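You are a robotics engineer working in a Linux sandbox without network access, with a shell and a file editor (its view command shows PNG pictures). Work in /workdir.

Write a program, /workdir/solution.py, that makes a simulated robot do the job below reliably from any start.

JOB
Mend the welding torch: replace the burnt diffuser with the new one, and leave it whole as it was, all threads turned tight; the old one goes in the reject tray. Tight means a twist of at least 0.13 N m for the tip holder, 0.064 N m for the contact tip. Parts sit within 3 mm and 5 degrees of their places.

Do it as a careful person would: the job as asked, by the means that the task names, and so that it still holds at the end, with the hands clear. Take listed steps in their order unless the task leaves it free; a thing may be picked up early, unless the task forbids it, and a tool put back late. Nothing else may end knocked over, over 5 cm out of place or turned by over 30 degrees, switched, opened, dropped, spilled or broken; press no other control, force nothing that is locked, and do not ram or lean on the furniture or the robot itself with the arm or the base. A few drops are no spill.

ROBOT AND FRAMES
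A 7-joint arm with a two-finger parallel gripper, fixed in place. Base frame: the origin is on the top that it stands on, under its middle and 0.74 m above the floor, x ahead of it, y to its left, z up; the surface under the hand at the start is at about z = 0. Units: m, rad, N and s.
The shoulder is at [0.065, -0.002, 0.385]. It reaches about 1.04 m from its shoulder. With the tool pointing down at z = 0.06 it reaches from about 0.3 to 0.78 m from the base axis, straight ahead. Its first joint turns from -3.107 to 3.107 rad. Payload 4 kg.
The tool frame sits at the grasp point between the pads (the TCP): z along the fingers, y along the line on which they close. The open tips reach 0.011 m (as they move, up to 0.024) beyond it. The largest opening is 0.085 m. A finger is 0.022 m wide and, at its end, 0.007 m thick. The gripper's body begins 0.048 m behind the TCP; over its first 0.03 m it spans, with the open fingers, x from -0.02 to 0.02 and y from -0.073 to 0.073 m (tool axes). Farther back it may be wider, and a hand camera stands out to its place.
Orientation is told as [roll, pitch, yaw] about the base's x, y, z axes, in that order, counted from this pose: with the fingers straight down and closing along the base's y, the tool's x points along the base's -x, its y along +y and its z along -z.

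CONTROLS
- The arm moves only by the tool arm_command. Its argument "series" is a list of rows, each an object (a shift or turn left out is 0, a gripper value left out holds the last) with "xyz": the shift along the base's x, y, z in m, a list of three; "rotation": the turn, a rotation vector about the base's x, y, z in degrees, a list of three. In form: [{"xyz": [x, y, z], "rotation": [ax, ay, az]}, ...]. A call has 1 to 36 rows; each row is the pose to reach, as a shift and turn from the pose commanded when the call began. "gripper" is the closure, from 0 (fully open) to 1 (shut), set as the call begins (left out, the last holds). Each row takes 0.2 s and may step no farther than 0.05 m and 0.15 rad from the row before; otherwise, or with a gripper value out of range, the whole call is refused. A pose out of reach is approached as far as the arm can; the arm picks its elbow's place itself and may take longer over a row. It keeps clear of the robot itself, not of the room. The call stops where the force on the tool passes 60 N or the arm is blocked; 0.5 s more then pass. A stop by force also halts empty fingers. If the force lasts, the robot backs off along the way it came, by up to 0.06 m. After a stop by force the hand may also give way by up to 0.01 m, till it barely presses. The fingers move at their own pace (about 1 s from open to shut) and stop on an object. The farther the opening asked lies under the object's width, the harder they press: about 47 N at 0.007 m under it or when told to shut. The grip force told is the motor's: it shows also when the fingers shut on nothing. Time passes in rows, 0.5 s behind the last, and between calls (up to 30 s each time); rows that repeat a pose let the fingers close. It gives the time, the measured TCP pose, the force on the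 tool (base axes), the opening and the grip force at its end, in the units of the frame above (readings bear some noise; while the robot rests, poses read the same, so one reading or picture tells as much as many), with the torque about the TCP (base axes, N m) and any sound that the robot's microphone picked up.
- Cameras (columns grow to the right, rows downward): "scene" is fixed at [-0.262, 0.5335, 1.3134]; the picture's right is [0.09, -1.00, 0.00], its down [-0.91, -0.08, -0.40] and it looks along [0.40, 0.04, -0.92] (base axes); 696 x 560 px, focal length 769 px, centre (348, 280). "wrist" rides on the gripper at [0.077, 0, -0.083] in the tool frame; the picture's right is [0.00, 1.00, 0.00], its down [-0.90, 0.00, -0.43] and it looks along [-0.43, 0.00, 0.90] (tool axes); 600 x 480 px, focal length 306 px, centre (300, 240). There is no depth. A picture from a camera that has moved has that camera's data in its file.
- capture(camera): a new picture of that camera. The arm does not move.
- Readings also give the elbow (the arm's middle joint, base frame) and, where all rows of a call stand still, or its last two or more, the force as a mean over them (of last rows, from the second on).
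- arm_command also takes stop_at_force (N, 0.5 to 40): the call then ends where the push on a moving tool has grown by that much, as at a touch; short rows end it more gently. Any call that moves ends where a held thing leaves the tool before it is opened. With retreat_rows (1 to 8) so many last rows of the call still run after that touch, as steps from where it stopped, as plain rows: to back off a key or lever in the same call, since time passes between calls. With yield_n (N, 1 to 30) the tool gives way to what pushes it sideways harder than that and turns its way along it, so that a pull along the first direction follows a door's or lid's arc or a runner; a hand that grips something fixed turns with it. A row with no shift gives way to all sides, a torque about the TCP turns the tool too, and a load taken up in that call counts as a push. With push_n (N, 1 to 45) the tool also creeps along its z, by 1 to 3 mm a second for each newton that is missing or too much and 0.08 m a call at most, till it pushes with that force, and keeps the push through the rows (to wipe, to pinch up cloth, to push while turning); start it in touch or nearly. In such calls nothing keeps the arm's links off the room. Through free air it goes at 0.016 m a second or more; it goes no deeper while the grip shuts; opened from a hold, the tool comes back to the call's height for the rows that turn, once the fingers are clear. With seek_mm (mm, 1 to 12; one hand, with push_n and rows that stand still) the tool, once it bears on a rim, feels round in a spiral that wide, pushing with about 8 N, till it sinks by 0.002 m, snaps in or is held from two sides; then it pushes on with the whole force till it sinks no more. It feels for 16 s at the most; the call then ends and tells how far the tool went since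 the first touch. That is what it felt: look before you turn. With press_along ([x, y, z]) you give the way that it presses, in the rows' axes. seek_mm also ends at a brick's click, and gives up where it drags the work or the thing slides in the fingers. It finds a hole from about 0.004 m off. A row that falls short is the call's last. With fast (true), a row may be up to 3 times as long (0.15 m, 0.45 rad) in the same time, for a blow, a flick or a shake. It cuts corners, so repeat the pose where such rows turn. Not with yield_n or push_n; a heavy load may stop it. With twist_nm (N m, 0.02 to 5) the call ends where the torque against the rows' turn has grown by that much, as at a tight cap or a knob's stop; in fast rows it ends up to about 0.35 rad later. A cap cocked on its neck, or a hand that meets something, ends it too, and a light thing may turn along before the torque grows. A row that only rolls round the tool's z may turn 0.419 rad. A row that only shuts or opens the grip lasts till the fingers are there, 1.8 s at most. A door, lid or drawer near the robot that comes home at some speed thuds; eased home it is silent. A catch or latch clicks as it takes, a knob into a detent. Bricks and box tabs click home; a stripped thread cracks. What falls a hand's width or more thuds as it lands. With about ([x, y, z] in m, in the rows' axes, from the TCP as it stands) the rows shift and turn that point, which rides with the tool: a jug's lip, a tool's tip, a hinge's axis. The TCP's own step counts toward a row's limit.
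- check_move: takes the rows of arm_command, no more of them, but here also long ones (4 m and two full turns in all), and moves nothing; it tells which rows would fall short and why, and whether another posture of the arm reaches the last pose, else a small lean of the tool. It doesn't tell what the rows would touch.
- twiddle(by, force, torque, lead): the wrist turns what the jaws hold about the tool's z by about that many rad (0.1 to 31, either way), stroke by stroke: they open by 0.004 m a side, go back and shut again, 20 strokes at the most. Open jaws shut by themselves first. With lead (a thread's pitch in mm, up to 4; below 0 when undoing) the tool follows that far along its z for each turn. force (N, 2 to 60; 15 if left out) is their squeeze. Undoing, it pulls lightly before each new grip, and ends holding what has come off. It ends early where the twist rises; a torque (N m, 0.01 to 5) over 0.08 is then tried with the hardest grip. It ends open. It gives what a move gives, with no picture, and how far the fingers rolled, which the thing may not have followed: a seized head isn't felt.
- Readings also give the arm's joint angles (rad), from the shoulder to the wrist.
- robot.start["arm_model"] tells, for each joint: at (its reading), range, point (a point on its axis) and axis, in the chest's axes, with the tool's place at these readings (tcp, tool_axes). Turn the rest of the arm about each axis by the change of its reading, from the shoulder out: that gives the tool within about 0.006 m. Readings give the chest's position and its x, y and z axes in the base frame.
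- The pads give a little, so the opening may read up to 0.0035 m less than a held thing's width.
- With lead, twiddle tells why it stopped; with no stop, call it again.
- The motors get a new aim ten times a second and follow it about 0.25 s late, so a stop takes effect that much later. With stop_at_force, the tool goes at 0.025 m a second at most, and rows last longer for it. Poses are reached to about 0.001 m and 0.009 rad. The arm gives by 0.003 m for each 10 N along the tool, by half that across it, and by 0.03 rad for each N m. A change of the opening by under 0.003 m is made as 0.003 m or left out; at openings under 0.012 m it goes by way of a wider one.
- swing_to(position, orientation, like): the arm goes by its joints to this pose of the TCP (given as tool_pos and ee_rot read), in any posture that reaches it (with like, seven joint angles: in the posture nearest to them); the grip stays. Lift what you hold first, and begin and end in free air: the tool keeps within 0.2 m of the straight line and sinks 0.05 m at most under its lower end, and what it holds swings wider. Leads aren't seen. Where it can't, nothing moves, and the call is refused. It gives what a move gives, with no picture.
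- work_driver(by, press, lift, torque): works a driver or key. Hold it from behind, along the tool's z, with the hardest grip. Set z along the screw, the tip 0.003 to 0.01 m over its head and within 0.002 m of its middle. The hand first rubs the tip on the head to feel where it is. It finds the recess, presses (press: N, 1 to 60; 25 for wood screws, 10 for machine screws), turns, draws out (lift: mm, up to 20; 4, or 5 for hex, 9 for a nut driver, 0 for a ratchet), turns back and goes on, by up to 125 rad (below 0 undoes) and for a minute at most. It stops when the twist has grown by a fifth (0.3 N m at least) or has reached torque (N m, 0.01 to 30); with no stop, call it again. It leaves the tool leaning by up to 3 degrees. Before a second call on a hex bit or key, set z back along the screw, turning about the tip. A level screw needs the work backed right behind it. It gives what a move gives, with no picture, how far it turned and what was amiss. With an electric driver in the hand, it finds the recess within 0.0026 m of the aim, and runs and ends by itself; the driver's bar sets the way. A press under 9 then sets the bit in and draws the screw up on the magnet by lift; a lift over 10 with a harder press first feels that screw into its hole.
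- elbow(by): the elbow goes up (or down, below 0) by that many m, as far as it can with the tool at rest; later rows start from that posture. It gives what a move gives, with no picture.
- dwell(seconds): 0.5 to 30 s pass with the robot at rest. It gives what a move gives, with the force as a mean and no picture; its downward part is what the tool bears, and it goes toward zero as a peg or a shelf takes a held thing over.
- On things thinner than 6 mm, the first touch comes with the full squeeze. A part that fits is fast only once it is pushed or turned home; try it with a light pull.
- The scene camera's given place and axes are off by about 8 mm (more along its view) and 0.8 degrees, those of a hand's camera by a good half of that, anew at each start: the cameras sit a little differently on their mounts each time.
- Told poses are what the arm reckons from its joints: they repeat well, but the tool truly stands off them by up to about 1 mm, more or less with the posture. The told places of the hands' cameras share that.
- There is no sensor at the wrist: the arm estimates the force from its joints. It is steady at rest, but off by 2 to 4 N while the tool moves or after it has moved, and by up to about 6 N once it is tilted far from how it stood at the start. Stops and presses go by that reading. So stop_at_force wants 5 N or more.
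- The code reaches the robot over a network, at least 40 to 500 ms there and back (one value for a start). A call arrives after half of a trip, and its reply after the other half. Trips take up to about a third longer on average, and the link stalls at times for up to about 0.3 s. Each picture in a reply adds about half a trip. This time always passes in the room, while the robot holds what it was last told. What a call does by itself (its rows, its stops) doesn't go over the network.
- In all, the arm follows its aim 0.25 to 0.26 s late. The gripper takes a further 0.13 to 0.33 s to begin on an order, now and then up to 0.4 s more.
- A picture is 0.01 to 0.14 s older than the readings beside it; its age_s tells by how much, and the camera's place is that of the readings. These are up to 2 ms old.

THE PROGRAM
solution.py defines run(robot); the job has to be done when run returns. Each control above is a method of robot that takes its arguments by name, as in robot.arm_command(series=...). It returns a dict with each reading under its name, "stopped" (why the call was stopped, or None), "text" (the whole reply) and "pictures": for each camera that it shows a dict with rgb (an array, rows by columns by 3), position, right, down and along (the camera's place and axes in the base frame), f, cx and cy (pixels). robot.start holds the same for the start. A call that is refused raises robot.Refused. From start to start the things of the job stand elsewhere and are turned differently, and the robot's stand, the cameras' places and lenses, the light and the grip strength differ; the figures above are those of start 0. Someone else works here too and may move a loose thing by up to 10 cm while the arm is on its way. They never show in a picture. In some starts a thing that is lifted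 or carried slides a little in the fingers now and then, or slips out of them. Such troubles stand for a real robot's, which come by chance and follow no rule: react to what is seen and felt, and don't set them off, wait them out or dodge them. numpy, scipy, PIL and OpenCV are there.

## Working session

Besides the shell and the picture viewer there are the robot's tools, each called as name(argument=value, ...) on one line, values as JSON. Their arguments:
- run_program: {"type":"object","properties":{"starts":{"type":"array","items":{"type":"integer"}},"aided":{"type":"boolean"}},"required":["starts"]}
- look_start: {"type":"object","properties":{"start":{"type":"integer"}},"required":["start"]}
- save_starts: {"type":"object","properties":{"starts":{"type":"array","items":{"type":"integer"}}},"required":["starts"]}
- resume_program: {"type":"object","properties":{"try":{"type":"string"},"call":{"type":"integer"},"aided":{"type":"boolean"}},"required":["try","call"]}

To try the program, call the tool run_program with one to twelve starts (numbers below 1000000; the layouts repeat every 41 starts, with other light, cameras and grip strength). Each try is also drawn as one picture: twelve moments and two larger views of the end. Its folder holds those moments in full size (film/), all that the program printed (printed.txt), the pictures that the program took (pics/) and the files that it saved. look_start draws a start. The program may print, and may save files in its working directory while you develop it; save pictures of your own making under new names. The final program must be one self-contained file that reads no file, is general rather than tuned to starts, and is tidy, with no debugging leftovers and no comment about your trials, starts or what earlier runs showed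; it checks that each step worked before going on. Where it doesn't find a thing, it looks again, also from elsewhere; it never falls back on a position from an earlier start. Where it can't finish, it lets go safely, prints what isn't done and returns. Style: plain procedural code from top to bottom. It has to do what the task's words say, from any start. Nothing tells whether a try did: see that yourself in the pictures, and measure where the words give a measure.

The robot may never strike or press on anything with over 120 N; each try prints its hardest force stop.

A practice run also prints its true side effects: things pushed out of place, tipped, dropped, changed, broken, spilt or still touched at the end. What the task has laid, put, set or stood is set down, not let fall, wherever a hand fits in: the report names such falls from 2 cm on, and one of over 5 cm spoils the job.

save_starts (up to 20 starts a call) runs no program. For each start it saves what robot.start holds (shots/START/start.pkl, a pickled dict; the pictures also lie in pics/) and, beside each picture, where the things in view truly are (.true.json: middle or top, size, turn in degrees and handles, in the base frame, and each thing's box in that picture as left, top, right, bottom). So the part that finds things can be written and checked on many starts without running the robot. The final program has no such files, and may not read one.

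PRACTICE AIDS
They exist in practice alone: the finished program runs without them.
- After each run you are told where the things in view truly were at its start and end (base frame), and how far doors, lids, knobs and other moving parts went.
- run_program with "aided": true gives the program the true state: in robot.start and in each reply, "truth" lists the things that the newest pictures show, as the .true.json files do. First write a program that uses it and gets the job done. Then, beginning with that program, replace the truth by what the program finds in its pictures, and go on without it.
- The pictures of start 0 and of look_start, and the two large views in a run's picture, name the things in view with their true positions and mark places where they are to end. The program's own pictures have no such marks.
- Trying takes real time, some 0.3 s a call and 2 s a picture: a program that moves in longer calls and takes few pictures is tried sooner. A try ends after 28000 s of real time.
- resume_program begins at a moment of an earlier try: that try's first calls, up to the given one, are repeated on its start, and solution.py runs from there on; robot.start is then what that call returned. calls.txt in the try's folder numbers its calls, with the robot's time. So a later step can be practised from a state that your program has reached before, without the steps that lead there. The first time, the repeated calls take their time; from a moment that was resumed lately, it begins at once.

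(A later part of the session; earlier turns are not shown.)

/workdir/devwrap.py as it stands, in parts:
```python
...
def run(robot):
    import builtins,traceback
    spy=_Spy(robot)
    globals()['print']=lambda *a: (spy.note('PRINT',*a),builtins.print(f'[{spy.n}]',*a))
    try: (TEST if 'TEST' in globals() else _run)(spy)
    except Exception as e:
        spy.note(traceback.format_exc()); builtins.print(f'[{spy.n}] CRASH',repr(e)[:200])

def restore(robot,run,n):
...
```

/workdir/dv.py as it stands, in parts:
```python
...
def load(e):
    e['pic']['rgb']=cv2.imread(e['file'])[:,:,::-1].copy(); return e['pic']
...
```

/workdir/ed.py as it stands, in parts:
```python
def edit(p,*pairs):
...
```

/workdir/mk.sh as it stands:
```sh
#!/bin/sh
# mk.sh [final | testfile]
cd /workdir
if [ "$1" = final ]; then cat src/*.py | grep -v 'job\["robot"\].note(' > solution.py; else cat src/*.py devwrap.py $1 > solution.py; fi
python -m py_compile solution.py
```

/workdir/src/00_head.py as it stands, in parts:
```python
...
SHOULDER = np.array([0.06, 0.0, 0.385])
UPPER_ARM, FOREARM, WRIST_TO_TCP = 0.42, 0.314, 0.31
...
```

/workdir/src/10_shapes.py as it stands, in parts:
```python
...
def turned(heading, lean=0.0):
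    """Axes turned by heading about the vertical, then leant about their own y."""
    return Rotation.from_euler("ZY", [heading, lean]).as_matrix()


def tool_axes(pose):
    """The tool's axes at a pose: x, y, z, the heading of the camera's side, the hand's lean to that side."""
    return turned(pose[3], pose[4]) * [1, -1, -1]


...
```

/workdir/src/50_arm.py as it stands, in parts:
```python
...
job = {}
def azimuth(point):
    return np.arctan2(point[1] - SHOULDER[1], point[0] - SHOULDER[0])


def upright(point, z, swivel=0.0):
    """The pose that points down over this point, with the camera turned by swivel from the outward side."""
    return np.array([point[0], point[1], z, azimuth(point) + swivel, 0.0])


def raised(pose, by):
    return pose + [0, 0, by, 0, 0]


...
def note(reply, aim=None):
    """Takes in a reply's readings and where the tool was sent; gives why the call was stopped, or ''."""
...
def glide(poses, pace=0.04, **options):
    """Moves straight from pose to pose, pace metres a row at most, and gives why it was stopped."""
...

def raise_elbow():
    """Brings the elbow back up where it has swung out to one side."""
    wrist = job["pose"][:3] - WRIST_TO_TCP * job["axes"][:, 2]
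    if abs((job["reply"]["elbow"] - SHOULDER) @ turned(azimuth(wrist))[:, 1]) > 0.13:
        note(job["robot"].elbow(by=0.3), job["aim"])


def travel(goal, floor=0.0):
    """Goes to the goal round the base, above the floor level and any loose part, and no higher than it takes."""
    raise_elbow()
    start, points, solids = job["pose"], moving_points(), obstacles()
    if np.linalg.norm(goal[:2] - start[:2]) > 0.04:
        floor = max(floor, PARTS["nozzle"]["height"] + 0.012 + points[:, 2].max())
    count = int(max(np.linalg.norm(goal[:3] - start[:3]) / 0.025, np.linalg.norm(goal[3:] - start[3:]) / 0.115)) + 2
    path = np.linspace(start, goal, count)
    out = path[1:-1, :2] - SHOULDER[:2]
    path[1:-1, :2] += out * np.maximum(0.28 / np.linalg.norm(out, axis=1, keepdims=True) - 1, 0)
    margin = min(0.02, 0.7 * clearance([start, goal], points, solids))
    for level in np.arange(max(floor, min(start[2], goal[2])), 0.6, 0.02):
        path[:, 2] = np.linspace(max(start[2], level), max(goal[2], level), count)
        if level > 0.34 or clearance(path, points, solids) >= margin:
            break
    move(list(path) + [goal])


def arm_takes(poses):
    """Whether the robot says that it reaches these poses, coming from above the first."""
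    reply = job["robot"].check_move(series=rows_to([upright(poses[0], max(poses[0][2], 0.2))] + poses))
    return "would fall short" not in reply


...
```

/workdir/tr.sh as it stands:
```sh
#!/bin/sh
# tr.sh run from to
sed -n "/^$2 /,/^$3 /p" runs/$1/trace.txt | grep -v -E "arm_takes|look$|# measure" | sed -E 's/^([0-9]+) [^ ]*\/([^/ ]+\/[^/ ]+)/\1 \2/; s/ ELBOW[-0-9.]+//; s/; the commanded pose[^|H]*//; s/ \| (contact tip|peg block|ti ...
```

```bash
cd /workdir && ./tr.sh 023_start24 100 135 260; echo; ./tr.sh 023_start15 235 262 260
```

```text
100 look_round/look | tip holder [0.08,0.56,0.011] y-62 t0
102 look_round/travel t421 p[0.0796,0.5594,0.1252] r[0,0,-1.61] w0.0376 g0 F[1,-0,0]
103 look_round/look | burnt diffuser [0.34,0.401,0.009] y-102 t0
105 look_round/travel t426 p[0.0792,0.5597,0.1252] r[-0.01,-0,-0.2] w0.0376 g0 F[0,-1,-1]
   # standing? tip holder face [0.0813 0.5611 0.0477] 0.0002 3
   # grip [0.0813 0.5611 0.028  1.5326 0.    ] 0.017 0.0 0.035
108 lift/set_fingers t428 p[0.0792,0.5598,0.1253] r[-0.01,-0,-0.2] w0.0344 g0 F[0,-1,-1]
109 lift/travel t432 p[0.0812,0.5609,0.0886] r[0,0,-1.61] w0.0344 g0 F[-0,-1,0]
111 pick_up/lift t434 p[0.0812,0.5605,0.0676] r[0,0,-1.62] w0.0344 g0 F[-0,1,1]
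112 lift/lower t438 p[0.0811,0.5614,0.0277] r[0,0,-1.61] w0.0344 g0 F[1,-0,1]
113 close_on/set_fingers t439 p[0.081,0.5615,0.0278] r[0,0,-1.61] w0.0168 g36 F[1,-1,0] | tip holder [0.081,0.56,0.011] y-62 t0
114 pick_up/lift t441 p[0.0809,0.5612,0.0911] r[0,0,-1.61] w0.0168 g36 F[0,-1,-2] HAND[-1,0,17]t0
115 TEST/travel t445 p[0.3212,0.5368,0.2022] r[-0,0,-2.02] w0.0168 g37 F[-0,-0,-1] HAND[-1,-1,17]t0
116 TEST/set_fingers t446 p[0.3212,0.537,0.2025] r[-0,0,-2.02] w0.0272 g0 F[0,-0,-0] heard: thud, thud | tip holder [0.409,0.623,0.009] y-46 t90
   # DROP tip holder
117 grip_on_torch/set_fingers t448 p[0.3211,0.5369,0.2024] r[-0,0,-2.02] w0.0352 g0 F[0,-0,-0]
118 grip_on_torch/travel t450 p[0.2813,0.5202,0.2268] r[0,-0,-1.61] w0.0352 g0 F[1,-1,0]
119 get_off_torch/grip_on_torch t451 p[0.28,0.5205,0.2068] r[0,-0,-1.61] w0.0352 g0 F[1,-0,0]
120 grip_on_torch/lower t454 p[0.281,0.5207,0.1573] r[-0,-0,-1.61] w0.0352 g0 F[1,-0,2]
121 close_on/set_fingers t456 p[0.2808,0.5207,0.1573] r[-0.01,-0,-1.61] w0.0104 g0 F[1,-0,2]
122 back_off/set_fingers t457 p[0.2812,0.5206,0.1573] r[-0.01,-0,-1.61] w0.0184 g0 F[1,-0,1]
123 get_off_torch/back_off t460 p[0.2813,0.5206,0.2276] r[0,0,-1.61] w0.0184 g0 F[-0,-0,0]
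125 look_round/travel t463 p[0.3214,0.5371,0.2996] r[0,-0,-0.62] w0.0184 g0 F[1,-1,0]
128 look_round/travel t468 p[0.3209,0.537,0.2996] r[-0.01,0,-2.02] w0.0184 g0 F[1,-2,0]
131 look_round/travel t472 p[0.3211,0.537,0.2997] r[0,-0,2.86] w0.0184 g0 F[1,-1,0]
   # spots [[0.405, 0.621, 0], [0.141, 0.449, 0], [0.169, 0.469, 0], [0.697, 0.249, 0]]
134 look_round/travel t477 p[0.4048,0.6205,0.125] r[-0,-0,2.81] w0.0184 g0 F[0,-1,0]

235 look_round/travel t463 p[0.2399,0.33,0.1249] r[0,0,-2.07] w0.0383 g0 F[-1,1,0]
238 look_round/travel t468 p[0.2397,0.3296,0.125] r[-0,-0,-0.67] w0.0383 g0 F[-0,2,-1]
   # standing? tip holder face [0.2411 0.3305 0.0481] 0.0001 3
   # grip [0.2411 0.3305 0.0281 1.0736 0.    ] 0.017 0.0 0.035
241 lift/set_fingers t469 p[0.2397,0.3297,0.1251] r[0,-0,-0.67] w0.0356 g0 F[-0,2,-1]
242 lift/travel t473 p[0.2408,0.3304,0.0881] r[0,0,-2.07] w0.0356 g0 F[-0,1,-1]
244 pick_up/lift t474 p[0.2407,0.3304,0.0675] r[-0.01,0,-2.07] w0.0356 g0 F[1,1,0]
245 lift/lower t478 p[0.2409,0.3303,0.0281] r[0,0,-2.07] w0.0356 g0 F[0,2,-1]
246 close_on/set_fingers t480 p[0.241,0.3303,0.0281] r[0,0,-2.07] w0.0168 g61 F[0,1,-1]
247 pick_up/lift t482 p[0.2411,0.3305,0.0911] r[0,0,-2.07] w0.0168 g61 F[1,2,-2] HAND[1,0,17]t0
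248 TEST/travel t486 p[0.3686,0.1233,0.2021] r[-0.01,0,-2.76] w0.0168 g60 F[0,0,-0] HAND[0,1,17]t1
249 TEST/set_fingers t487 p[0.3687,0.1233,0.2021] r[-0.01,0,-2.76] w0.0271 g0 F[0,1,-0] heard: thud, thud | tip holder [0.236,0.085,0.01] y90 t95
   # DROP tip holder
250 grip_on_torch/set_fingers t488 p[0.3687,0.1233,0.202] r[-0.01,0,-2.76] w0.0353 g0 F[0,1,0] | tip holder [0.235,0.085,0.009] y93 t90
251 grip_on_torch/travel t490 p[0.4199,0.1704,0.2271] r[0,0,-3.12] w0.0353 g0 F[0,0,-1]
252 get_off_torch/grip_on_torch t491 p[0.4197,0.1705,0.2068] r[0,0,-3.12] w0.0353 g0 F[-0,1,-2]
253 grip_on_torch/lower t495 p[0.42,0.1699,0.1574] r[-0,-0,-3.11] w0.0353 g0 F[-1,1,-1]
254 close_on/set_fingers t496 p[0.4201,0.1699,0.1574] r[-0,-0,-3.11] w0.0099 g0 F[-1,1,-1]
255 back_off/set_fingers t497 p[0.42,0.1699,0.1573] r[-0,-0,-3.12] w0.0182 g0 F[-1,1,-1]
256 get_off_torch/back_off t499 p[0.4201,0.1706,0.2273] r[0,0,-3.11] w0.0182 g0 F[-1,1,-2]
258 look_round/travel t503 p[0.3687,0.1236,0.2997] r[0,-0,2.12] w0.0182 g0 F[-0,1,-2]
261 look_round/travel t507 p[0.3689,0.1234,0.3001] r[-0,-0,-2.76] w0.0182 g0 F[0,1,-1]
```

```bash
cd /workdir && for s in 15 16 19 22 24 25; do echo == $s; grep -n -m3 "fell short" runs/023_start$s/trace.txt | cut -c1-150; L=$(grep -n -m1 "fell short" runs/023_start$s/trace.txt | cut -d: -f1); sed -n "1,${L}p" runs/023_start$s/trace.txt | grep -v -E "arm_takes|look$|# measure" | tail -9 | cut -c1-220; done
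```

```text
== 15
897:   # PRINT Setback: the arm did not get through (it fell short).
993:   # PRINT Setback: the arm did not get through (it fell short).
1089:   # PRINT Setback: the arm did not get through (it fell short).
655 TEST/fetch/pick_up/park/set_down/lower t1105 p[0.402,0.3701,0.0249] r[0.0,0.91,-3.14] w0.0191 g60 F[-0.0,1.0,1.0] ELBOW0.13 STOP stopped in row 13: the force on the tool changed by as much as was asked; the commanded
656 TEST/fetch/pick_up/park/set_down/lower t1106 p[0.4018,0.3699,0.0249] r[-0.01,0.9,3.13] w0.0191 g61 F[-1.0,1.0,1.0] ELBOW0.13 STOP stopped in row 4: the force on the tool changed by as much as was asked; the commanded
657 TEST/fetch/pick_up/park/set_down/let_go/set_fingers t1107 p[0.4019,0.37,0.025] r[-0.0,0.9,3.14] w0.0373 g0 F[-1.0,1.0,1.0] ELBOW0.13
658 TEST/fetch/pick_up/park/set_down t1109 p[0.3537,0.3702,0.0619] r[-0.0,0.9,3.14] w0.0373 g0 F[1.0,2.0,-1.0] ELBOW0.12
660 TEST/fetch/pick_up/find/examine/look_round/travel t1113 p[0.4218,0.37,0.125] r[-0.0,0.0,2.54] w0.0373 g0 F[-1.0,0.0,0.0] ELBOW-0.08
663 TEST/fetch/pick_up/find/examine/look_round/travel t1117 p[0.4216,0.3694,0.1248] r[0.0,-0.0,-2.35] w0.0373 g0 F[1.0,1.0,-0.0] ELBOW-0.15
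733 TEST/fetch/pick_up/find/examine/look_round/travel/raise_elbow t1128 p[0.4217,0.3692,0.125] r[0.0,-0.0,-2.34] w0.0373 g0 F[1.0,2.0,-1.0]
734 TEST/fetch/pick_up/find/examine/look_round/travel t1131 p[0.4199,0.2004,0.2734] r[0.0,0.0,-1.47] w0.0373 g0 F[1.0,1.0,-0.0] ELBOW-0.26
   # PRINT Setback: the arm did not get through (it fell short).
== 16
691:   # PRINT Setback: the arm did not get through (it fell short).
694:   # PRINT Setback: the arm did not get through (it fell short).
790:   # PRINT Setback: the arm did not get through (it fell short).
512 TEST/fetch/pick_up/park/set_down/lower t1175 p[0.4522,0.0077,0.0287] r[0.0,0.5,2.34] w0.0199 g36 F[1.0,-2.0,0.0] ELBOW-0.23 STOP stopped in row 3: the force on the tool changed by as much as was asked; the commanded 
513 TEST/fetch/pick_up/park/set_down/let_go/set_fingers t1176 p[0.4521,0.0077,0.0286] r[0.0,0.5,2.34] w0.0379 g0 F[1.0,-2.0,-0.0] ELBOW-0.23
514 TEST/fetch/pick_up/park/set_down t1178 p[0.4317,0.0282,0.0814] r[-0.01,0.5,2.34] w0.0379 g0 F[-1.0,-5.0,1.0] ELBOW-0.23
516 TEST/fetch/pick_up/find/examine/look_round/travel/raise_elbow t1181 p[0.432,0.028,0.0816] r[-0.0,0.5,2.34] w0.0379 g0 F[-2.0,-4.0,-1.0] ELBOW-0.05
517 TEST/fetch/pick_up/find/examine/look_round/travel t1184 p[0.4607,-0.0001,0.1254] r[0.0,0.0,1.74] w0.0379 g0 F[-1.0,-2.0,0.0] ELBOW-0.12
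520 TEST/fetch/pick_up/find/examine/look_round/travel t1189 p[0.4595,-0.0001,0.1253] r[0.0,0.0,3.14] w0.0379 g0 F[1.0,-1.0,-1.0] ELBOW-0.20
586 TEST/fetch/pick_up/find/examine/look_round/travel/raise_elbow t1213 p[0.4595,0.0001,0.1248] r[0.0,0.0,3.14] w0.0379 g0 F[0.0,-0.0,-1.0] ELBOW-0.05
587 TEST/fetch/pick_up/find/examine/look_round/travel t1217 p[0.5045,0.0906,0.2579] r[0.0,-0.0,-1.89] w0.0379 g0 F[0.0,-3.0,0.0] ELBOW-0.25
   # PRINT Setback: the arm did not get through (it fell short).
== 19
507:   # PRINT Setback: the arm did not get through (it fell short).
680:   # PRINT Setback: the arm did not get through (it fell short).
853:   # PRINT Setback: the arm did not get through (it fell short).
384 TEST/fetch/pick_up/park/set_down/lower t703 p[0.6026,-0.0487,0.0545] r[0.0,0.9,3.06] w0.028 g30 F[-0.0,1.0,-3.0] ELBOW-0.09 STOP stopped in row 13: the force on the tool changed by as much as was asked; the commanded
385 TEST/fetch/pick_up/park/set_down/lower t705 p[0.6016,-0.0489,0.0546] r[-0.01,0.9,3.04] w0.028 g31 F[1.0,2.0,-4.0] ELBOW-0.10 STOP stopped in row 5: the force on the tool changed by as much as was asked; the commanded
386 TEST/fetch/pick_up/park/set_down/let_go/set_fingers t707 p[0.6016,-0.0489,0.0546] r[-0.01,0.9,3.04] w0.0463 g0 F[1.0,1.0,-5.0] ELBOW-0.10
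387 TEST/fetch/pick_up/park/set_down t709 p[0.5551,-0.0446,0.0919] r[0.0,0.9,3.05] w0.0463 g0 F[4.0,1.0,-4.0] ELBOW-0.09
389 TEST/fetch/pick_up/find/examine/look_round/travel t714 p[0.6155,-0.0502,0.1249] r[-0.0,-0.0,1.66] w0.0463 g0 F[1.0,1.0,-1.0] ELBOW-0.12
392 TEST/fetch/pick_up/find/examine/look_round/travel t719 p[0.6149,-0.0502,0.1244] r[0.0,0.0,3.05] w0.0463 g0 F[1.0,1.0,-2.0] ELBOW-0.17
461 TEST/fetch/pick_up/find/examine/look_round/travel/raise_elbow t749 p[0.6154,-0.0498,0.1247] r[0.0,0.0,3.05] w0.0463 g0 F[1.0,-1.0,-2.0]
462 TEST/fetch/pick_up/find/examine/look_round/travel t752 p[0.4424,0.0554,0.2795] r[0.0,0.0,-1.75] w0.0463 g0 F[1.0,-1.0,-1.0] ELBOW-0.27
   # PRINT Setback: the arm did not get through (it fell short).
== 22
728:   # PRINT Setback: the arm did not get through (it fell short).
823:   # PRINT Setback: the arm did not get through (it fell short).
912:   # PRINT Setback: the arm did not get through (it fell short).
507 TEST/fetch/pick_up/park/set_down/lower t1132 p[0.2877,0.3929,0.0593] r[-0.0,-0.67,-2.09] w0.0273 g44 F[1.0,-0.0,1.0] ELBOW0.13 STOP stopped in row 13: the force on the tool changed by as much as was asked; the comman
508 TEST/fetch/pick_up/park/set_down/lower t1133 p[0.2877,0.393,0.0593] r[-0.0,-0.67,-2.09] w0.0273 g43 F[1.0,0.0,1.0] ELBOW0.13 STOP stopped in row 4: the force on the tool changed by as much as was asked; the commanded
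509 TEST/fetch/pick_up/park/set_down/let_go/set_fingers t1134 p[0.2877,0.393,0.0593] r[-0.0,-0.67,-2.09] w0.0455 g0 F[0.0,0.0,1.0] ELBOW0.13 | torch nozzle [0.281,0.381,0.043] y107 t0
510 TEST/fetch/pick_up/park/set_down t1136 p[0.3072,0.4241,0.1052] r[-0.0,-0.67,-2.09] w0.0455 g0 F[-1.0,-1.0,-1.0] ELBOW0.10
512 TEST/fetch/pick_up/find/examine/look_round/travel t1141 p[0.2813,0.3824,0.1249] r[0.0,-0.0,-0.7] w0.0455 g0 F[-2.0,0.0,-0.0] ELBOW0.11
515 TEST/fetch/pick_up/find/examine/look_round/travel t1145 p[0.2817,0.3817,0.1246] r[-0.0,0.0,-2.09] w0.0455 g0 F[-0.0,0.0,1.0] ELBOW0.18
587 TEST/fetch/pick_up/find/examine/look_round/travel/raise_elbow t1165 p[0.2817,0.382,0.1249] r[-0.01,0.0,-2.09] w0.0455 g0 F[-0.0,-1.0,-0.0] ELBOW0.06
588 TEST/fetch/pick_up/find/examine/look_round/travel t1170 p[0.3959,0.2482,0.2685] r[-0.0,0.0,2.63] w0.0455 g0 F[-0.0,0.0,-2.0] ELBOW0.27
   # PRINT Setback: the arm did not get through (it fell short).
== 24
299:   # PRINT Setback: the arm did not get through (it fell short).
302:   # PRINT Setback: the arm did not get through (it fell short).
391:   # PRINT Setback: the arm did not get through (it fell short).
181 TEST/fetch/pick_up/park/set_down/lower t560 p[0.0307,0.5119,0.028] r[-0.01,-0.67,-2.28] w0.0196 g47 F[-0.0,-0.0,1.0] ELBOW-0.14 STOP stopped in row 4: the force on the tool changed by as much as was asked; the comman
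182 TEST/fetch/pick_up/park/set_down/let_go/set_fingers t561 p[0.0307,0.5119,0.028] r[-0.01,-0.67,-2.28] w0.0372 g0 F[-0.0,0.0,0.0] ELBOW-0.14 | tip holder [0.019,0.5,0.011] y-71 t0 | contact tip [0.019,0.5,0.032] y-71 t
183 TEST/fetch/pick_up/park/set_down t563 p[0.0545,0.5392,0.0767] r[0.0,-0.67,-2.29] w0.0372 g0 F[-0.0,-0.0,-0.0] ELBOW-0.11
185 TEST/fetch/pick_up/find/examine/look_round/travel t567 p[0.0194,0.4989,0.1248] r[-0.0,0.0,-2.89] w0.0372 g0 F[1.0,-0.0,0.0] ELBOW-0.17
188 TEST/fetch/pick_up/find/examine/look_round/travel/raise_elbow t570 p[0.0194,0.4993,0.1251] r[-0.0,0.0,-2.89] w0.0372 g0 F[-0.0,-1.0,-0.0] ELBOW-0.07
189 TEST/fetch/pick_up/find/examine/look_round/travel t574 p[0.0189,0.499,0.1249] r[0.0,0.0,-1.48] w0.0372 g0 F[0.0,-1.0,-1.0] ELBOW-0.15
258 TEST/fetch/pick_up/find/examine/look_round/travel/raise_elbow t594 p[0.0191,0.4989,0.1245] r[0.0,0.0,-1.49] w0.0372 g0 F[1.0,-0.0,-1.0] ELBOW-0.06
259 TEST/fetch/pick_up/find/examine/look_round/travel t597 p[0.176,0.5115,0.2293] r[0.0,-0.0,-0.94] w0.0372 g0 F[0.0,0.0,1.0] ELBOW-0.22
   # PRINT Setback: the arm did not get through (it fell short).
== 25
1148:   # PRINT Setback: the arm did not get through (it fell short).
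1151:   # PRINT Setback: the arm did not get through (it fell short).
1154:   # PRINT Setback: the arm did not get through (it fell short).
899 TEST/fetch/pick_up/park/set_down/lower t1657 p[0.2276,0.384,0.0541] r[0.0,0.9,-1.15] w0.0272 g55 F[-1.0,1.0,3.0] ELBOW-0.25 STOP stopped in row 4: the force on the tool changed by as much as was asked; the commanded 
900 TEST/fetch/pick_up/park/set_down/let_go/set_fingers t1658 p[0.2276,0.384,0.0541] r[0.0,0.9,-1.14] w0.0456 g0 F[-0.0,1.0,2.0] ELBOW-0.25
901 TEST/fetch/pick_up/park/set_down t1660 p[0.2468,0.3408,0.0916] r[-0.0,0.89,-1.16] w0.0456 g0 F[-1.0,2.0,2.0] ELBOW-0.25
903 TEST/fetch/pick_up/find/examine/look_round/travel/raise_elbow t1665 p[0.2467,0.341,0.0914] r[-0.0,0.89,-1.16] w0.0456 g0 F[-2.0,1.0,2.0] ELBOW-0.05
904 TEST/fetch/pick_up/find/examine/look_round/travel t1668 p[0.2217,0.3967,0.1253] r[-0.0,0.01,-0.56] w0.0456 g0 F[-1.0,1.0,2.0] ELBOW0.08
907 TEST/fetch/pick_up/find/examine/look_round/travel t1672 p[0.2212,0.3967,0.1245] r[0.0,-0.0,-1.96] w0.0456 g0 F[0.0,-1.0,0.0] ELBOW0.15
968 TEST/fetch/pick_up/find/examine/look_round/travel/raise_elbow t1683 p[0.2213,0.3969,0.1248] r[0.0,-0.0,-1.96] w0.0456 g0 F[-1.0,-0.0,1.0] ELBOW0.06
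969 TEST/fetch/pick_up/find/examine/look_round/travel t1685 p[0.2017,0.4559,0.2074] r[0.0,0.0,-2.54] w0.0456 g0 F[-1.0,2.0,3.0] ELBOW0.19
   # PRINT Setback: the arm did not get through (it fell short).
```

```bash
cd /workdir && cat > t23.py <<'E'
import pickle,sys,numpy as np
np.set_printoptions(precision=2,suppress=True,linewidth=200)
def jobs(run):
    f=open(f'runs/{run}/jobs.pkl','rb'); o={}
    try:
        while True:
            k,d=pickle.load(f); o[k]=d
    except EOFError: return o
if __name__=='__main__':
  for s,a,b in ((15,640,736),(16,495,520),(19,372,393),(22,495,516),(24,165,190),(25,885,908)):
    J=jobs(f'023_start{s}'); print('==',s); last=None
    for k in range(a,b):
        q=J[k]['reply']['joint angles']
        if q!=last: print(k,np.array(q),J[k]['pose']); last=q
  import pickle
  d=pickle.load(open('shots/0/start.pkl','rb')); print(d['arm_model'])
E
python t23.py
```

```text
== 15
640 [ 0.42  0.84 -0.45  1.69  0.5   0.73  0.99] [ 0.43  0.32  0.12  2.11 -0.  ]
642 [ 0.42  0.84 -0.45  1.69  0.5   0.73  0.99] [ 0.43  0.32  0.12  2.11 -0.  ]
643 [ 0.86  1.45 -0.08  0.52  0.29  1.82  0.31] [0.45 0.36 0.07 1.22 0.67]
644 [ 0.85  1.43 -0.08  0.61  0.29  1.74  0.3 ] [0.44 0.35 0.06 1.22 0.67]
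645 [ 0.83  1.42 -0.08  0.76  0.29  1.61  0.27] [0.44 0.33 0.03 1.22 0.67]
647 [ 0.86  1.44 -0.07  0.52  0.29  1.82  0.32] [0.45 0.36 0.08 1.23 0.68]
653 [ 1.69  1.14  0.52  2.05 -1.38 -0.44 -0.1 ] [ 0.4   0.37  0.08 -0.   -0.91]
654 [ 1.66  1.23  0.48  2.   -1.34 -0.46 -0.18] [ 0.4   0.37  0.04 -0.   -0.9 ]
655 [ 1.65  1.28  0.46  1.98 -1.3  -0.48 -0.24] [ 0.4   0.37  0.02  0.   -0.91]
656 [ 1.65  1.28  0.46  1.98 -1.29 -0.49 -0.26] [ 0.4   0.37  0.02 -0.   -0.9 ]
657 [ 1.65  1.28  0.46  1.98 -1.3  -0.48 -0.24] [ 0.4   0.37  0.03 -0.   -0.9 ]
658 [ 1.77  1.18  0.45  2.05 -1.5  -0.48 -0.09] [ 0.35  0.37  0.06 -0.   -0.9 ]
660 [ 0.56  0.87 -0.4   1.58 -2.7  -0.77  1.39] [ 0.42  0.37  0.12 -0.6  -0.01]
663 [ 0.38  0.98 -0.75  1.58 -2.34 -0.92  2.52] [0.42 0.37 0.12 0.79 0.  ]
733 [ 0.74  0.83 -0.1   1.59 -3.03 -0.73  3.05] [0.42 0.37 0.12 0.8  0.  ]
734 [-0.14  1.47 -2.1   1.81 -1.81 -2.05  3.06] [ 0.42  0.2   0.27  1.67 -0.  ]
735 [-0.13  1.47 -2.09  1.8  -1.81 -2.05  3.06] [ 0.42  0.2   0.27  1.67 -0.  ]
== 16
495 [ 0.06  0.87 -0.12  1.5   0.13  0.78 -0.11] [ 0.6   0.07  0.13  0.13 -0.  ]
497 [-0.13  0.93 -0.47  1.49  0.5   0.85  1.02] [ 0.6   0.07  0.13  1.53 -0.  ]
500 [-0.13  0.93 -0.47  1.49  0.5   0.85  1.02] [ 0.6   0.07  0.13  1.53 -0.  ]
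501 [-0.65  1.17 -0.77  1.55  0.33  0.66  1.43] [ 0.59  0.03  0.08  1.44 -0.5 ]
503 [-0.62  1.2  -0.75  1.55  0.34  0.62  1.42] [ 0.59  0.04  0.06  1.44 -0.5 ]
504 [-0.57  1.26 -0.72  1.53  0.35  0.56  1.41] [ 0.59  0.06  0.03  1.44 -0.5 ]
505 [-0.57  1.26 -0.72  1.53  0.35  0.56  1.41] [ 0.59  0.06  0.03  1.44 -0.5 ]
506 [-0.65  1.16 -0.77  1.55  0.33  0.67  1.43] [ 0.59  0.03  0.08  1.44 -0.5 ]
508 [-0.39  1.01 -0.28  1.56 -0.42  0.68  2.02] [ 0.59  0.03  0.08  1.44 -0.5 ]
509 [-0.25  1.1  -0.91  2.29 -1.31 -1.25  0.32] [ 0.45  0.01  0.09 -0.8  -0.5 ]
510 [-0.22  1.22 -0.84  2.27 -1.2  -1.28  0.25] [ 0.45  0.01  0.05 -0.8  -0.5 ]
511 [-0.21  1.26 -0.8   2.26 -1.16 -1.27  0.23] [ 0.45  0.01  0.03 -0.8  -0.5 ]
512 [-0.21  1.26 -0.8   2.26 -1.16 -1.26  0.23] [ 0.45  0.01  0.03 -0.8  -0.5 ]
513 [-0.21  1.26 -0.8   2.26 -1.16 -1.26  0.23] [ 0.45  0.01  0.03 -0.8  -0.5 ]
514 [-0.17  1.13 -0.9   2.33 -1.32 -1.28  0.21] [ 0.43  0.03  0.08 -0.8  -0.5 ]
516 [ 0.33  0.85 -0.17  2.34 -1.24 -0.64 -0.01] [ 0.43  0.03  0.08 -0.8  -0.5 ]
517 [-0.41  0.77 -0.6   1.99 -2.38 -0.62  1.03] [ 0.46 -0.    0.13 -1.4  -0.  ]
== 19
372 [ 0.11  0.8   0.41  1.73 -0.46  0.71 -1.  ] [ 0.54 -0.07  0.13 -1.55  0.  ]
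374 [ 0.19  1.02 -0.02  1.34  0.45  1.22  0.57] [ 0.54 -0.03  0.12  1.03  0.57]
375 [0.34 1.07 0.01 1.53 0.72 0.99 0.59] [ 0.54 -0.02  0.07  1.47  0.67]
376 [0.32 1.09 0.03 1.55 0.74 0.95 0.58] [ 0.54 -0.03  0.06  1.47  0.67]
377 [0.29 1.15 0.06 1.56 0.78 0.87 0.56] [ 0.54 -0.06  0.03  1.47  0.67]
378 [0.3  1.15 0.06 1.57 0.78 0.87 0.56] [ 0.54 -0.06  0.03  1.48  0.67]
379 [0.34 1.06 0.02 1.55 0.73 0.98 0.58] [ 0.54 -0.02  0.08  1.47  0.67]
381 [-0.34  0.96 -0.33  2.32 -0.14 -1.02  0.32] [ 0.6  -0.05  0.13 -0.09 -0.9 ]
382 [-0.34  1.03 -0.32  2.31 -0.12 -1.08  0.32] [ 0.6  -0.05  0.11 -0.09 -0.9 ]
383 [-0.32  1.15 -0.29  2.27 -0.08 -1.16  0.31] [ 0.6  -0.05  0.07 -0.09 -0.9 ]
384 [-0.32  1.21 -0.28  2.24 -0.07 -1.19  0.31] [ 0.6  -0.05  0.05 -0.09 -0.9 ]
385 [-0.32  1.21 -0.28  2.24 -0.06 -1.2   0.3 ] [ 0.6  -0.05  0.05 -0.09 -0.9 ]
386 [-0.32  1.21 -0.28  2.24 -0.06 -1.2   0.3 ] [ 0.6  -0.05  0.05 -0.09 -0.9 ]
387 [-0.32  1.14 -0.28  2.43 -0.08 -1.31  0.29] [ 0.56 -0.04  0.09 -0.09 -0.9 ]
389 [-0.41  0.99 -0.6   1.41 -2.52 -0.93  1.3 ] [ 0.62 -0.05  0.12 -1.48  0.  ]
392 [-0.53  1.1  -0.9   1.41 -2.23 -1.07  2.51] [ 0.61 -0.05  0.12 -0.09  0.  ]
== 22
495 [ 1.58  0.8   0.56  1.83 -0.62  0.7  -0.85] [ 0.22  0.43  0.12 -0.19 -0.  ]
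498 [ 0.35  0.97 -0.23  2.    2.   -0.73 -0.32] [ 0.26  0.38  0.12  2.23 -0.86]
499 [ 0.36  1.15 -0.2   1.85  2.11 -0.8  -0.29] [ 0.27  0.38  0.06  2.34 -0.9 ]
500 [ 0.38  1.18 -0.22  1.85  2.07 -0.76 -0.27] [ 0.26  0.39  0.05  2.34 -0.9 ]
501 [ 0.41  1.25 -0.28  1.85  1.98 -0.68 -0.19] [ 0.23  0.41  0.03  2.34 -0.9 ]
502 [ 0.41  1.25 -0.28  1.84  1.98 -0.68 -0.19] [ 0.23  0.41  0.03  2.34 -0.9 ]
503 [ 0.36  1.13 -0.2   1.86  2.1  -0.79 -0.28] [ 0.27  0.38  0.07  2.34 -0.9 ]
505 [ 1.4   1.32  0.94  1.03  2.44 -1.79 -2.67] [0.29 0.39 0.12 1.04 0.67]
506 [ 1.39  1.39  0.92  1.01  2.41 -1.75 -2.69] [0.29 0.39 0.08 1.05 0.67]
507 [ 1.38  1.43  0.91  0.99  2.4  -1.74 -2.7 ] [0.29 0.39 0.06 1.05 0.67]
508 [ 1.38  1.43  0.91  0.99  2.4  -1.74 -2.7 ] [0.29 0.39 0.06 1.05 0.67]
509 [ 1.38  1.43  0.91  0.99  2.4  -1.74 -2.7 ] [0.29 0.39 0.06 1.05 0.67]
510 [ 1.31  1.41  0.93  0.78  2.4  -1.9  -2.78] [0.31 0.42 0.11 1.05 0.67]
512 [ 1.45  0.78  0.6   1.89  2.46 -0.68 -1.13] [0.28 0.38 0.12 2.44 0.  ]
515 [ 1.62  0.91  0.93  1.9   2.17 -0.87 -2.27] [ 0.28  0.38  0.12  1.05 -0.  ]
== 24
165 [ 1.44  0.91 -0.18  1.41  0.2   0.84  1.25] [0.08 0.56 0.12 2.94 0.01]
168 [ 1.44  0.91 -0.18  1.41  0.2   0.84  1.25] [0.08 0.56 0.12 2.94 0.01]
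169 [ 1.88  1.16 -0.31  1.92 -1.35 -1.16  0.17] [ 0.03  0.52  0.06  0.74 -0.91]
170 [ 1.85  1.19 -0.29  1.89 -1.31 -1.13  0.18] [ 0.04  0.53  0.05  0.74 -0.9 ]
171 [ 1.81  1.24 -0.25  1.83 -1.25 -1.1   0.19] [ 0.07  0.55  0.03  0.74 -0.9 ]
172 [ 1.81  1.24 -0.25  1.83 -1.25 -1.1   0.19] [ 0.07  0.55  0.03  0.74 -0.9 ]
173 [ 1.88  1.15 -0.31  1.91 -1.37 -1.15  0.19] [ 0.03  0.52  0.07  0.73 -0.9 ]
178 [ 1.09  1.51 -1.14  0.88 -2.48 -1.64  2.15] [0.03 0.51 0.09 0.84 0.67]
179 [ 1.11  1.58 -1.12  0.84 -2.44 -1.61  2.18] [0.03 0.51 0.05 0.85 0.67]
180 [ 1.12  1.61 -1.12  0.81 -2.43 -1.6   2.2 ] [0.03 0.51 0.03 0.85 0.67]
181 [ 1.11  1.61 -1.12  0.82 -2.43 -1.59  2.2 ] [0.03 0.51 0.03 0.85 0.67]
183 [ 1.16  1.57 -1.14  0.63 -2.44 -1.76  2.26] [0.05 0.54 0.08 0.85 0.67]
185 [ 1.16  1.01 -0.87  1.64 -2.22 -0.95  1.01] [ 0.02  0.5   0.12  0.25 -0.  ]
188 [ 1.45  0.83 -0.33  1.65 -2.77 -0.72  1.43] [0.02 0.5  0.13 0.25 0.  ]
189 [ 1.23  0.94 -0.72  1.64 -2.36 -0.87  2.52] [ 0.02  0.5   0.12  1.66 -0.  ]
== 25
885 [ 0.94  0.74 -0.37  1.9   0.47  0.58  0.98] [0.22 0.4  0.12 2.59 0.  ]
888 [ 0.94  0.74 -0.37  1.9   0.47  0.57  0.98] [0.22 0.4  0.12 2.59 0.  ]
889 [ 1.87  0.95  0.13  2.3   1.93  0.59 -0.22] [0.18 0.38 0.07 3.54 0.67]
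890 [ 1.82  1.    0.12  2.28  2.    0.61 -0.26] [0.19 0.38 0.06 3.54 0.67]
891 [ 1.75  1.09  0.12  2.23  2.11  0.64 -0.32] [0.21 0.39 0.03 3.54 0.67]
892 [ 1.74  1.09  0.11  2.24  2.13  0.66 -0.34] [0.21 0.39 0.03 3.54 0.67]
893 [ 1.89  0.94  0.15  2.31  1.92  0.57 -0.21] [0.17 0.38 0.08 3.54 0.67]
895 [-0.11  1.26 -0.95  2.27  0.08 -0.09  1.57] [ 0.23  0.38  0.13  1.99 -0.9 ]
896 [-0.1   1.32 -0.92  2.26  0.11 -0.12  1.59] [ 0.23  0.38  0.11  1.99 -0.9 ]
897 [-0.09  1.42 -0.86  2.23  0.17 -0.17  1.63] [ 0.23  0.38  0.07  1.99 -0.9 ]
898 [-0.09  1.48 -0.83  2.2   0.2  -0.18  1.64] [ 0.23  0.38  0.05  1.99 -0.9 ]
899 [-0.09  1.48 -0.83  2.2   0.2  -0.18  1.64] [ 0.23  0.38  0.05  1.99 -0.9 ]
900 [-0.09  1.47 -0.83  2.19  0.2  -0.17  1.64] [ 0.23  0.38  0.05  2.   -0.9 ]
901 [-0.23  1.36 -0.86  2.25  0.21 -0.05  1.63] [ 0.25  0.34  0.09  1.99 -0.89]
903 [ 0.28  1.06 -0.15  2.27  1.46 -0.76  0.25] [ 0.25  0.34  0.09  1.99 -0.89]
904 [ 1.47  0.73  0.43  1.93  2.61 -0.6  -1.25] [ 0.22  0.4   0.13  2.58 -0.01]
907 [ 1.71  0.83  0.8   1.93  2.27 -0.77 -2.35] [0.22 0.4  0.12 1.18 0.  ]
{'at': [1.20899, 0.09791, -0.03979, 1.59401, 0.00384, 1.44915, 1.89298], 'range': [[-3.05433, 3.05433], [-2.19911, 2.19911], [-3.05433, 3.05433], [0.03491, 2.53073], [-3.05433, 3.05433], [-2.04204, 2.04204], [-3.05433, 3.05433]], 'point': [[0.06, 0.0, -0.1283], [0.065, -0.0019, 0.0], [0.0783, 0.0151, 0.2094], [0.0795, 0.0363, 0.4188], [0.1389, 0.2347, 0.3937], [0.1719, 0.3345, 0.3809], [0.1718, 0.3346, 0.2134]], 'axis': [[0.0, 0.0, 1.0], [-0.9353, 0.3539, 0.0], [-0.0346, -0.0915, -0.9952], [-0.9486, 0.3166, 0.0039], [-0.3138, -0.9418, 0.1208], [-0.9487, 0.3161, 0.0], [-0.0002, -0.0006, 1.0]], 'slides': [False, False, False, False, False, False, False], 'tcp': [0.1718, 0.3347, 0.0714], 'tool_axes':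 [[-1.0, -0.0005, -0.0002], [-0.0005, 1.0, 0.0006], [0.0002, 0.0006, -1.0]]}
```

```bash
cd /workdir && cat > x4.py <<'E'

def TEST(robot):
    restore(robot,'023_start15',663)
    note(robot.start)
    T=job['things']['torch']
    def show(k): print(k,np.round(job['reply']['t']),job['reply']['joint angles'],np.round(job['pose'],2))
    show('start')
    mid=upright(SHOULDER+0.36*turned(azimuth(T))[:,0],0.34,job['pose'][3]-azimuth(job['pose']))
    glide([raised(job['pose'],0.2),mid]); show('up')
    goal=upright(mid,0.34)
    for lean in (0,):
        goal[4]=lean
        try:
            r=robot.swing_to(position=goal[:3].tolist(),orientation=Rotation.from_matrix(tool_axes(goal)*[-1,1,-1]).as_euler('xyz').tolist(),like=[float(azimuth(goal)),0.3,0,1.7,0,1.1,0])
            note(r); show('swung'); print(r['text'])
        except robot.Refused as e: print('REF',e)
E
./mk.sh x4.py
```

```text
(no output)
```

resume_program(try="023_start15", call=663, aided=true)

```text
start 15: the program ran to its end; ended at 1134 s after 2 calls; force stops 0; side effects: none; picture: runs/024_start15/film.png
truly, at the start (base frame, m): new diffuser middle [0.374, 0.234, 0.009], turned -72.0 degrees; contact tip middle [0.42, 0.17, 0.161], turned -180.0 degrees; torch nozzle middle [0.42, 0.17, 0.133], turned 180.0 degrees; scrap top [0.67, 0.18, 0.004], turned 180.0 degrees
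truly, at the end (base frame, m): insulating ring middle [0.42, 0.17, 0.109], turned -180.0 degrees; new diffuser middle [0.421, 0.371, 0.01], turned 90.0 degrees; tip holder middle [0.292, 0.063, 0.01], turned 58.0 degrees; contact tip middle [0.31, 0.054, 0.007], turned 58.0 degrees; torch nozzle middle [0.501, 0.27, 0.043], turned -174.0 degrees; burnt diffuser middle [0.65, 0.174, 0.013], turned 177.0 degrees; scrap top [0.672, 0.181, 0.004], turned 180.0 degrees; torch leaflet middle [0.398, -0.053, 0.133], turned -180.0 degrees; peg block middle [0.25, 0.23, 0.01], turned 180.0 degrees; tip block middle [0.21, 0.13, 0.007], turned 180.0 degrees; reject tray middle [0.672, 0.181, 0.015], turned 180.0 degrees
[0] start 1117.0 [0.379, 0.979, -0.747, 1.576, -2.344, -0.916, 2.52] [0.42 0.37 0.12 0.79 0.  ]
[1] up 1120.0 [-0.482, 0.513, -1.333, 1.84, -2.609, -1.218, 2.562] [ 0.38  0.15  0.34  0.44 -0.  ]
[2] swung 1134.0 [0.307, 0.204, -0.161, 1.857, 0.04, 1.084, -0.042] [0.39 0.15 0.34 0.44 0.  ]
[2] t: 1134.4
tool_pos: [0.3858, 0.1544, 0.3405]
ee_rot: [0.004, 0.0, -2.7]
force: [0.7, 1.0, -1.9]
ft_torque: [-0.14, 0.13, 0.0]
grip_width: 0.0373
grasp_force: 0.2
joint angles: [0.307, 0.204, -0.161, 1.857, 0.04, 1.084, -0.042]
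elbow: [0.1419, 0.02, 0.7969]
chest position: [0.0001, 0.0002, 0.3849]
chest axes: [[1.0, 0.0, 0.0], [0.0, 1.0, 0.0], [0.0, 0.0, 1.0]]
```

```bash
cd /workdir && python - <<'E'
from ed import edit
edit('src/50_arm.py',
(('def raise_elbow():','def travel('),'''def square_up():
    """Puts the arm back in its plain posture where the wrist has turned over or the elbow has swung out."""
    if job["reply"]["joint angles"][5] < 0:
        clear = upright(SHOULDER + 0.36 * turned(azimuth(job["things"].get("torch", job["pose"])))[:, 0], 0.34)
        glide([raised(job["pose"], max(0.3 - job["pose"][2], 0)),
               clear + [0, 0, 0, job["pose"][3] - azimuth(job["pose"]), job["pose"][4]]])
        orientation = Rotation.from_matrix(tool_axes(clear) * [-1, 1, -1]).as_euler("xyz")
        note(job["robot"].swing_to(position=clear[:3].tolist(), orientation=orientation.tolist(),
                                   like=[float(clear[3]), 0.2, 0.0, 1.85, 0.0, 1.1, 0.0]))
    wrist = job["pose"][:3] - WRIST_TO_TCP * job["axes"][:, 2]
    if abs((job["reply"]["elbow"] - SHOULDER) @ turned(azimuth(wrist))[:, 1]) > 0.13:
        note(job["robot"].elbow(by=0.3), job["aim"])


'''),
('    raise_elbow()\n','    square_up()\n'),
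('''coming from above the first."""
''','''coming from above the first."""
    square_up()
'''))
edit('devwrap.py',("builtins.print(f'[{spy.n}]',*a))","str(a[0]).startswith('Setback') or builtins.print(f'[{spy.n}]',*a))"))
E
cat ed.py; sed -n 95,125p src/50_arm.py; for s in 17 18 20 34 25; do echo == $s; grep -v Setback runs/023_start$s/printed.txt | cut -c1-600; grep Setback runs/023_start$s/printed.txt | sed 's/^\[\([0-9]*\)\] \(.*\)/\2 \1/' | awk '{n=$NF; $NF=""; if($0!=p){printf "\n%s: ",$0; p=$0}; printf "%s ",n}'; echo; done
```

```text
def edit(p,*pairs):
    s=open(p).read()
    for a,b in pairs:
        if isinstance(a,tuple):
            i=s.index(a[0]); j=s.index(a[1],i) if a[1] else len(s); s=s[:i]+b+s[j:]
        else:
            assert a in s,(p,a); s=s.replace(a,b)
    open(p,'w').write(s)
def back_off():
    """Draws the hand out along its fingers, far enough to clear the torch; empty fingers loosen first."""
    if not job["held"]:
        set_fingers(job["width"] + 0.008)
    if job["pose"][2] < 0.26:
        move([backed(job["pose"], 0.015 + PARTS[job["held"]["name"]]["clear"] if job["held"] else 0.07)], 0.012)


def obstacles(without=None):
    """The solids of everything that is known to stand about, but for one part."""
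    solids = [STAND] + job["walls"]
    solids += [solid(place, *shape) for name, place in job["things"].items() for shape in THINGS[name]["solids"]]
    for name, lie in job["parts"].items():
        if lie is not None and name != without:
            for low, high, radius in PARTS[name]["profile"]:
                half = np.array([0.7 * radius, 0.7 * radius, (high - low) / 2 - 0.3 * radius])
                solids.append((lie["foot"] + lie["axes"][:, 2] * (low + high) / 2, lie["axes"], half, 0.3 * radius))
    return solids


def held_points():
    """Points on the held part, in the tool's axes."""
    held = job["held"]
    return held["foot"] + part_points(held["name"]) @ held["axes"].T if held else np.zeros((0, 3))


def moving_points():
    return np.vstack([hand_points(job["width"]), held_points()])


def square_up():
== 17
[679] tip :89+33 burn:137+54 nozz:230+33 new :289+57 tip :372+57 nozz:455+88 new :569+33 burn:627+33

Setback: there is no room for the hand round the burnt diffuser. : 162 173 
== 18
[1262] tip :199+42 new :267+6 nozz:299 FAIL the nozzle was not found burn:585+87 new :711 FAIL it kept going wrong burn:1127+33 tip :1198+57

Setback: the nozzle slipped out of the fingers. : 336 
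Setback: there is no room for the hand round the burnt diffuser. : 650 
Setback: there is no room for the hand round the new diffuser. : 744 763 782 801 820 839 858 877 896 915 934 953 972 991 1010 1029 1048 1067 1086 1105 
== 20
[1183] tip :145+504 new :675+6 burn:723+33 nozz:794+58 tip :878+57 new :1006+33 nozz:1065+42 burn:1132+32

Setback: the fingers missed the tip holder. : 176 193 
Setback: there is no room for the hand round the tip holder. : 204 
Setback: the fingers missed the tip holder. : 248 292 
Setback: there is no room for the hand round the tip holder. : 357 
Setback: the fingers missed the tip holder. : 401 508 554 
== 34
[1188] burn:289+32 nozz:359 FAIL it kept going wrong new :659 FAIL the new diffuser was not found tip :890 FAIL the tip holder was not found burn:1136+33

Setback: there is no room for the hand round the nozzle. : 384 395 406 417 428 439 450 461 472 483 494 505 516 527 538 549 560 571 600 611 
Setback: the tip holder slipped out of the fingers. : 941 
Setback: the fingers missed the burnt diffuser. : 1098 
== 25
[1248] burn:74 FAIL the burnt diffuser was not found new :332+33 nozz:391+58 tip :714+88 nozz:828 FAIL it kept going wrong new :1011 FAIL it kept going wrong tip :1127 FAIL it kept going wrong

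Setback: the tip holder slipped out of the fingers. : 473 508 604 653 
Setback: the arm did not get through (it fell short). : 969 971 973 975 977 979 981 983 985 987 989 991 993 995 997 999 1001 1003 1005 1007 1085 1087 1089 1091 1093 1095 1097 1099 1101 1103 1105 1107 1109 1111 1113 1115 1117 1119 1121 1123 1206 1208 1210 1212 1214 1216 1218 1220 1222 1224 1226 1228 1230 1232 1234 1236 1238 1240 1242 1244 
```

```bash
cd /workdir && ./tr.sh 023_start20 145 260 220 | grep -v look_round | head -70
```

```text
145 TEST/set_fingers t388 p[0.4355,0.2977,0.2024] r[-0,0,-2.47] w0.0272 g0 F[-3,1,0] heard: thud, thud | tip holder [0.449,0.34,0.01] y-174 t98
   # DROP tip holder
146 grip_on_torch/set_fingers t390 p[0.4355,0.2977,0.2023] r[-0,0,-2.47] w0.0352 g0 F[-3,0,1]
147 grip_on_torch/travel t392 p[0.3695,0.2707,0.2269] r[-0,0,-2.78] w0.0352 g0 F[-2,0,1]
148 get_off_torch/grip_on_torch t393 p[0.3691,0.2706,0.2068] r[0,-0,-2.79] w0.0352 g0 F[-1,3,3]
149 grip_on_torch/lower t396 p[0.3696,0.2707,0.157] r[0,-0,-2.78] w0.0352 g0 F[-1,0,2]
150 close_on/set_fingers t397 p[0.3697,0.2706,0.157] r[0,-0,-2.78] w0.0104 g0 F[-1,0,2]
151 back_off/set_fingers t399 p[0.3697,0.2706,0.1569] r[0,-0,-2.78] w0.0184 g0 F[-1,-0,2]
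152 get_off_torch/back_off t401 p[0.3703,0.2701,0.2274] r[0,-0,-2.78] w0.0184 g0 F[-2,1,-2]
   # spots [[0.452, 0.342, 0], [0.452, 0.374, 0], [0.42, 0.338, 0], [0.436, 0.402, 0]]
   # lying? tip holder [ 0.453   0.3414 -3.0298] 0.7414 0.0 [0.74, 0.52, 0.62, 0.46, 0.53, 0.5]
   # grip [ 0.4391  0.3351  0.028  -1.459   0.2   ] 0.048 0.2 0.066
172 lift/set_fingers t427 p[0.4507,0.3416,0.1445] r[0,0,2.46] w0.0656 g0 F[-1,2,1]
173 lift/travel t430 p[0.4403,0.3225,0.0865] r[0,-0.2,1.68] w0.0656 g0 F[-2,0,2]
174 pick_up/lift t431 p[0.4404,0.327,0.0669] r[0,-0.21,1.68] w0.0656 g0 F[-2,-1,1]
175 lift/lower t434 p[0.4397,0.3354,0.0285] r[-0,-0.2,1.69] w0.0656 g0 F[-2,1,2]
176 close_on/set_fingers t436 p[0.4409,0.3359,0.031] r[-0,-0.2,1.68] w0.0424 g6 F[-2,1,4] | tip holder [0.45,0.341,0.012] y-173 t103
   # PRINT Setback: the fingers missed the tip holder.
177 back_off/set_fingers t438 p[0.441,0.3354,0.0317] r[0,-0.2,1.69] w0.05 g0 F[-1,0,0] | tip holder [0.45,0.343,0.01] y-173 t98
178 TEST/back_off t440 p[0.4411,0.3211,0.0976] r[0,-0.2,1.69] w0.05 g0 F[-0,1,1]
   # lying? tip holder [ 0.4541  0.3437 -3.0098] 0.7094 0.0 [0.71, 0.5, 0.54, 0.53, 0.53, 0.5]
   # grip [ 0.4404  0.3372  0.028   1.7026 -0.2   ] 0.048 -0.2 0.066
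189 lift/set_fingers t454 p[0.4526,0.3413,0.1447] r[-0,-0,-1.03] w0.066 g0 F[-3,0,1]
190 lift/travel t456 p[0.4423,0.3254,0.0869] r[0,0.2,-1.44] w0.066 g0 F[-1,1,1]
191 pick_up/lift t457 p[0.4412,0.3295,0.0669] r[0,0.2,-1.43] w0.066 g0 F[-2,-1,2]
192 lift/lower t460 p[0.4403,0.337,0.0281] r[-0,0.2,-1.44] w0.066 g0 F[-2,2,2]
193 close_on/set_fingers t462 p[0.4422,0.3374,0.0312] r[0,0.2,-1.44] w0.042 g3 F[-1,2,4] | tip holder [0.451,0.343,0.011] y-176 t101
   # PRINT Setback: the fingers missed the tip holder.
194 back_off/set_fingers t464 p[0.4423,0.3374,0.0313] r[-0,0.2,-1.44] w0.0504 g0 F[-2,1,1] | tip holder [0.452,0.343,0.01] y-175 t98
195 TEST/back_off t466 p[0.4424,0.3237,0.097] r[-0,0.2,-1.44] w0.0504 g0 F[-2,2,1]
   # lying? tip holder [ 0.4558  0.3441 -3.0544] 0.6949 0.0 [0.69, 0.5, 0.54, 0.54, 0.52, 0.52]
   # PRINT Setback: there is no room for the hand round the tip holder.
205 back_off/set_fingers t479 p[0.4542,0.3435,0.1451] r[0,-0,2.46] w0.0584 g0 F[-3,-0,-0]
206 TEST/back_off t481 p[0.4537,0.3432,0.215] r[-0,-0,2.46] w0.0584 g0 F[-1,0,-1]
   # standing? tip holder face [0.4617 0.3292 0.0664] 0.0156 3
   # standing? tip holder face [0.4655 0.3309 0.0728] 0.0138 2
   # standing? tip holder face [0.4682 0.3261 0.0555] 0.0083 2
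   # standing? tip holder face [0.4538 0.3349 0.0797] 0.0 2
   # lying? tip holder [ 0.4558  0.3444 -3.0424] 0.6793 0.0 [0.68, 0.48, 0.56, 0.43, 0.52, 0.51]
   # spots [[0.448, 0.364, 0], [0.428, 0.34, 0], [0.46, 0.336, 0], [0.432, 0.392, 0]]
   # lying? tip holder [ 0.4555  0.3445 -3.0577] 0.6537 0.0 [0.65, 0.51, 0.53, 0.54, 0.52, 0.51]
   # lying? tip holder [ 0.4542  0.344  -3.0608] 0.7619 0.0 [0.76, 0.56, 0.6, 0.49, 0.51, 0.5]
   # grip [ 0.4401  0.3382  0.028  -1.49    0.2   ] 0.048 0.2 0.066
244 lift/set_fingers t528 p[0.4284,0.3405,0.1449] r[0,-0,2.49] w0.0664 g0 F[-3,-0,1]
245 lift/travel t531 p[0.4407,0.3264,0.0874] r[0,-0.19,1.65] w0.0664 g0 F[-3,2,0]
246 pick_up/lift t532 p[0.4406,0.3298,0.0667] r[0,-0.2,1.65] w0.0664 g0 F[-2,1,2]
247 lift/lower t536 p[0.4403,0.3379,0.0284] r[0,-0.2,1.65] w0.0664 g0 F[-2,1,0]
248 close_on/set_fingers t537 p[0.4415,0.3384,0.0313] r[-0.01,-0.2,1.65] w0.0424 g3 F[-1,0,2] | tip holder [0.451,0.344,0.012] y-161 t102
   # PRINT Setback: the fingers missed the tip holder.
249 back_off/set_fingers t539 p[0.4414,0.3382,0.0312] r[-0,-0.2,1.65] w0.0508 g0 F[-2,1,1] | tip holder [0.452,0.345,0.01] y-177 t98
250 TEST/back_off t541 p[0.441,0.3244,0.0965] r[0,-0.2,1.64] w0.0508 g0 F[-3,1,0]
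   # lying? tip holder [ 0.4559  0.3459 -3.072 ] 0.6682 0.0 [0.67, 0.5, 0.55, 0.51, 0.51, 0.51]
```

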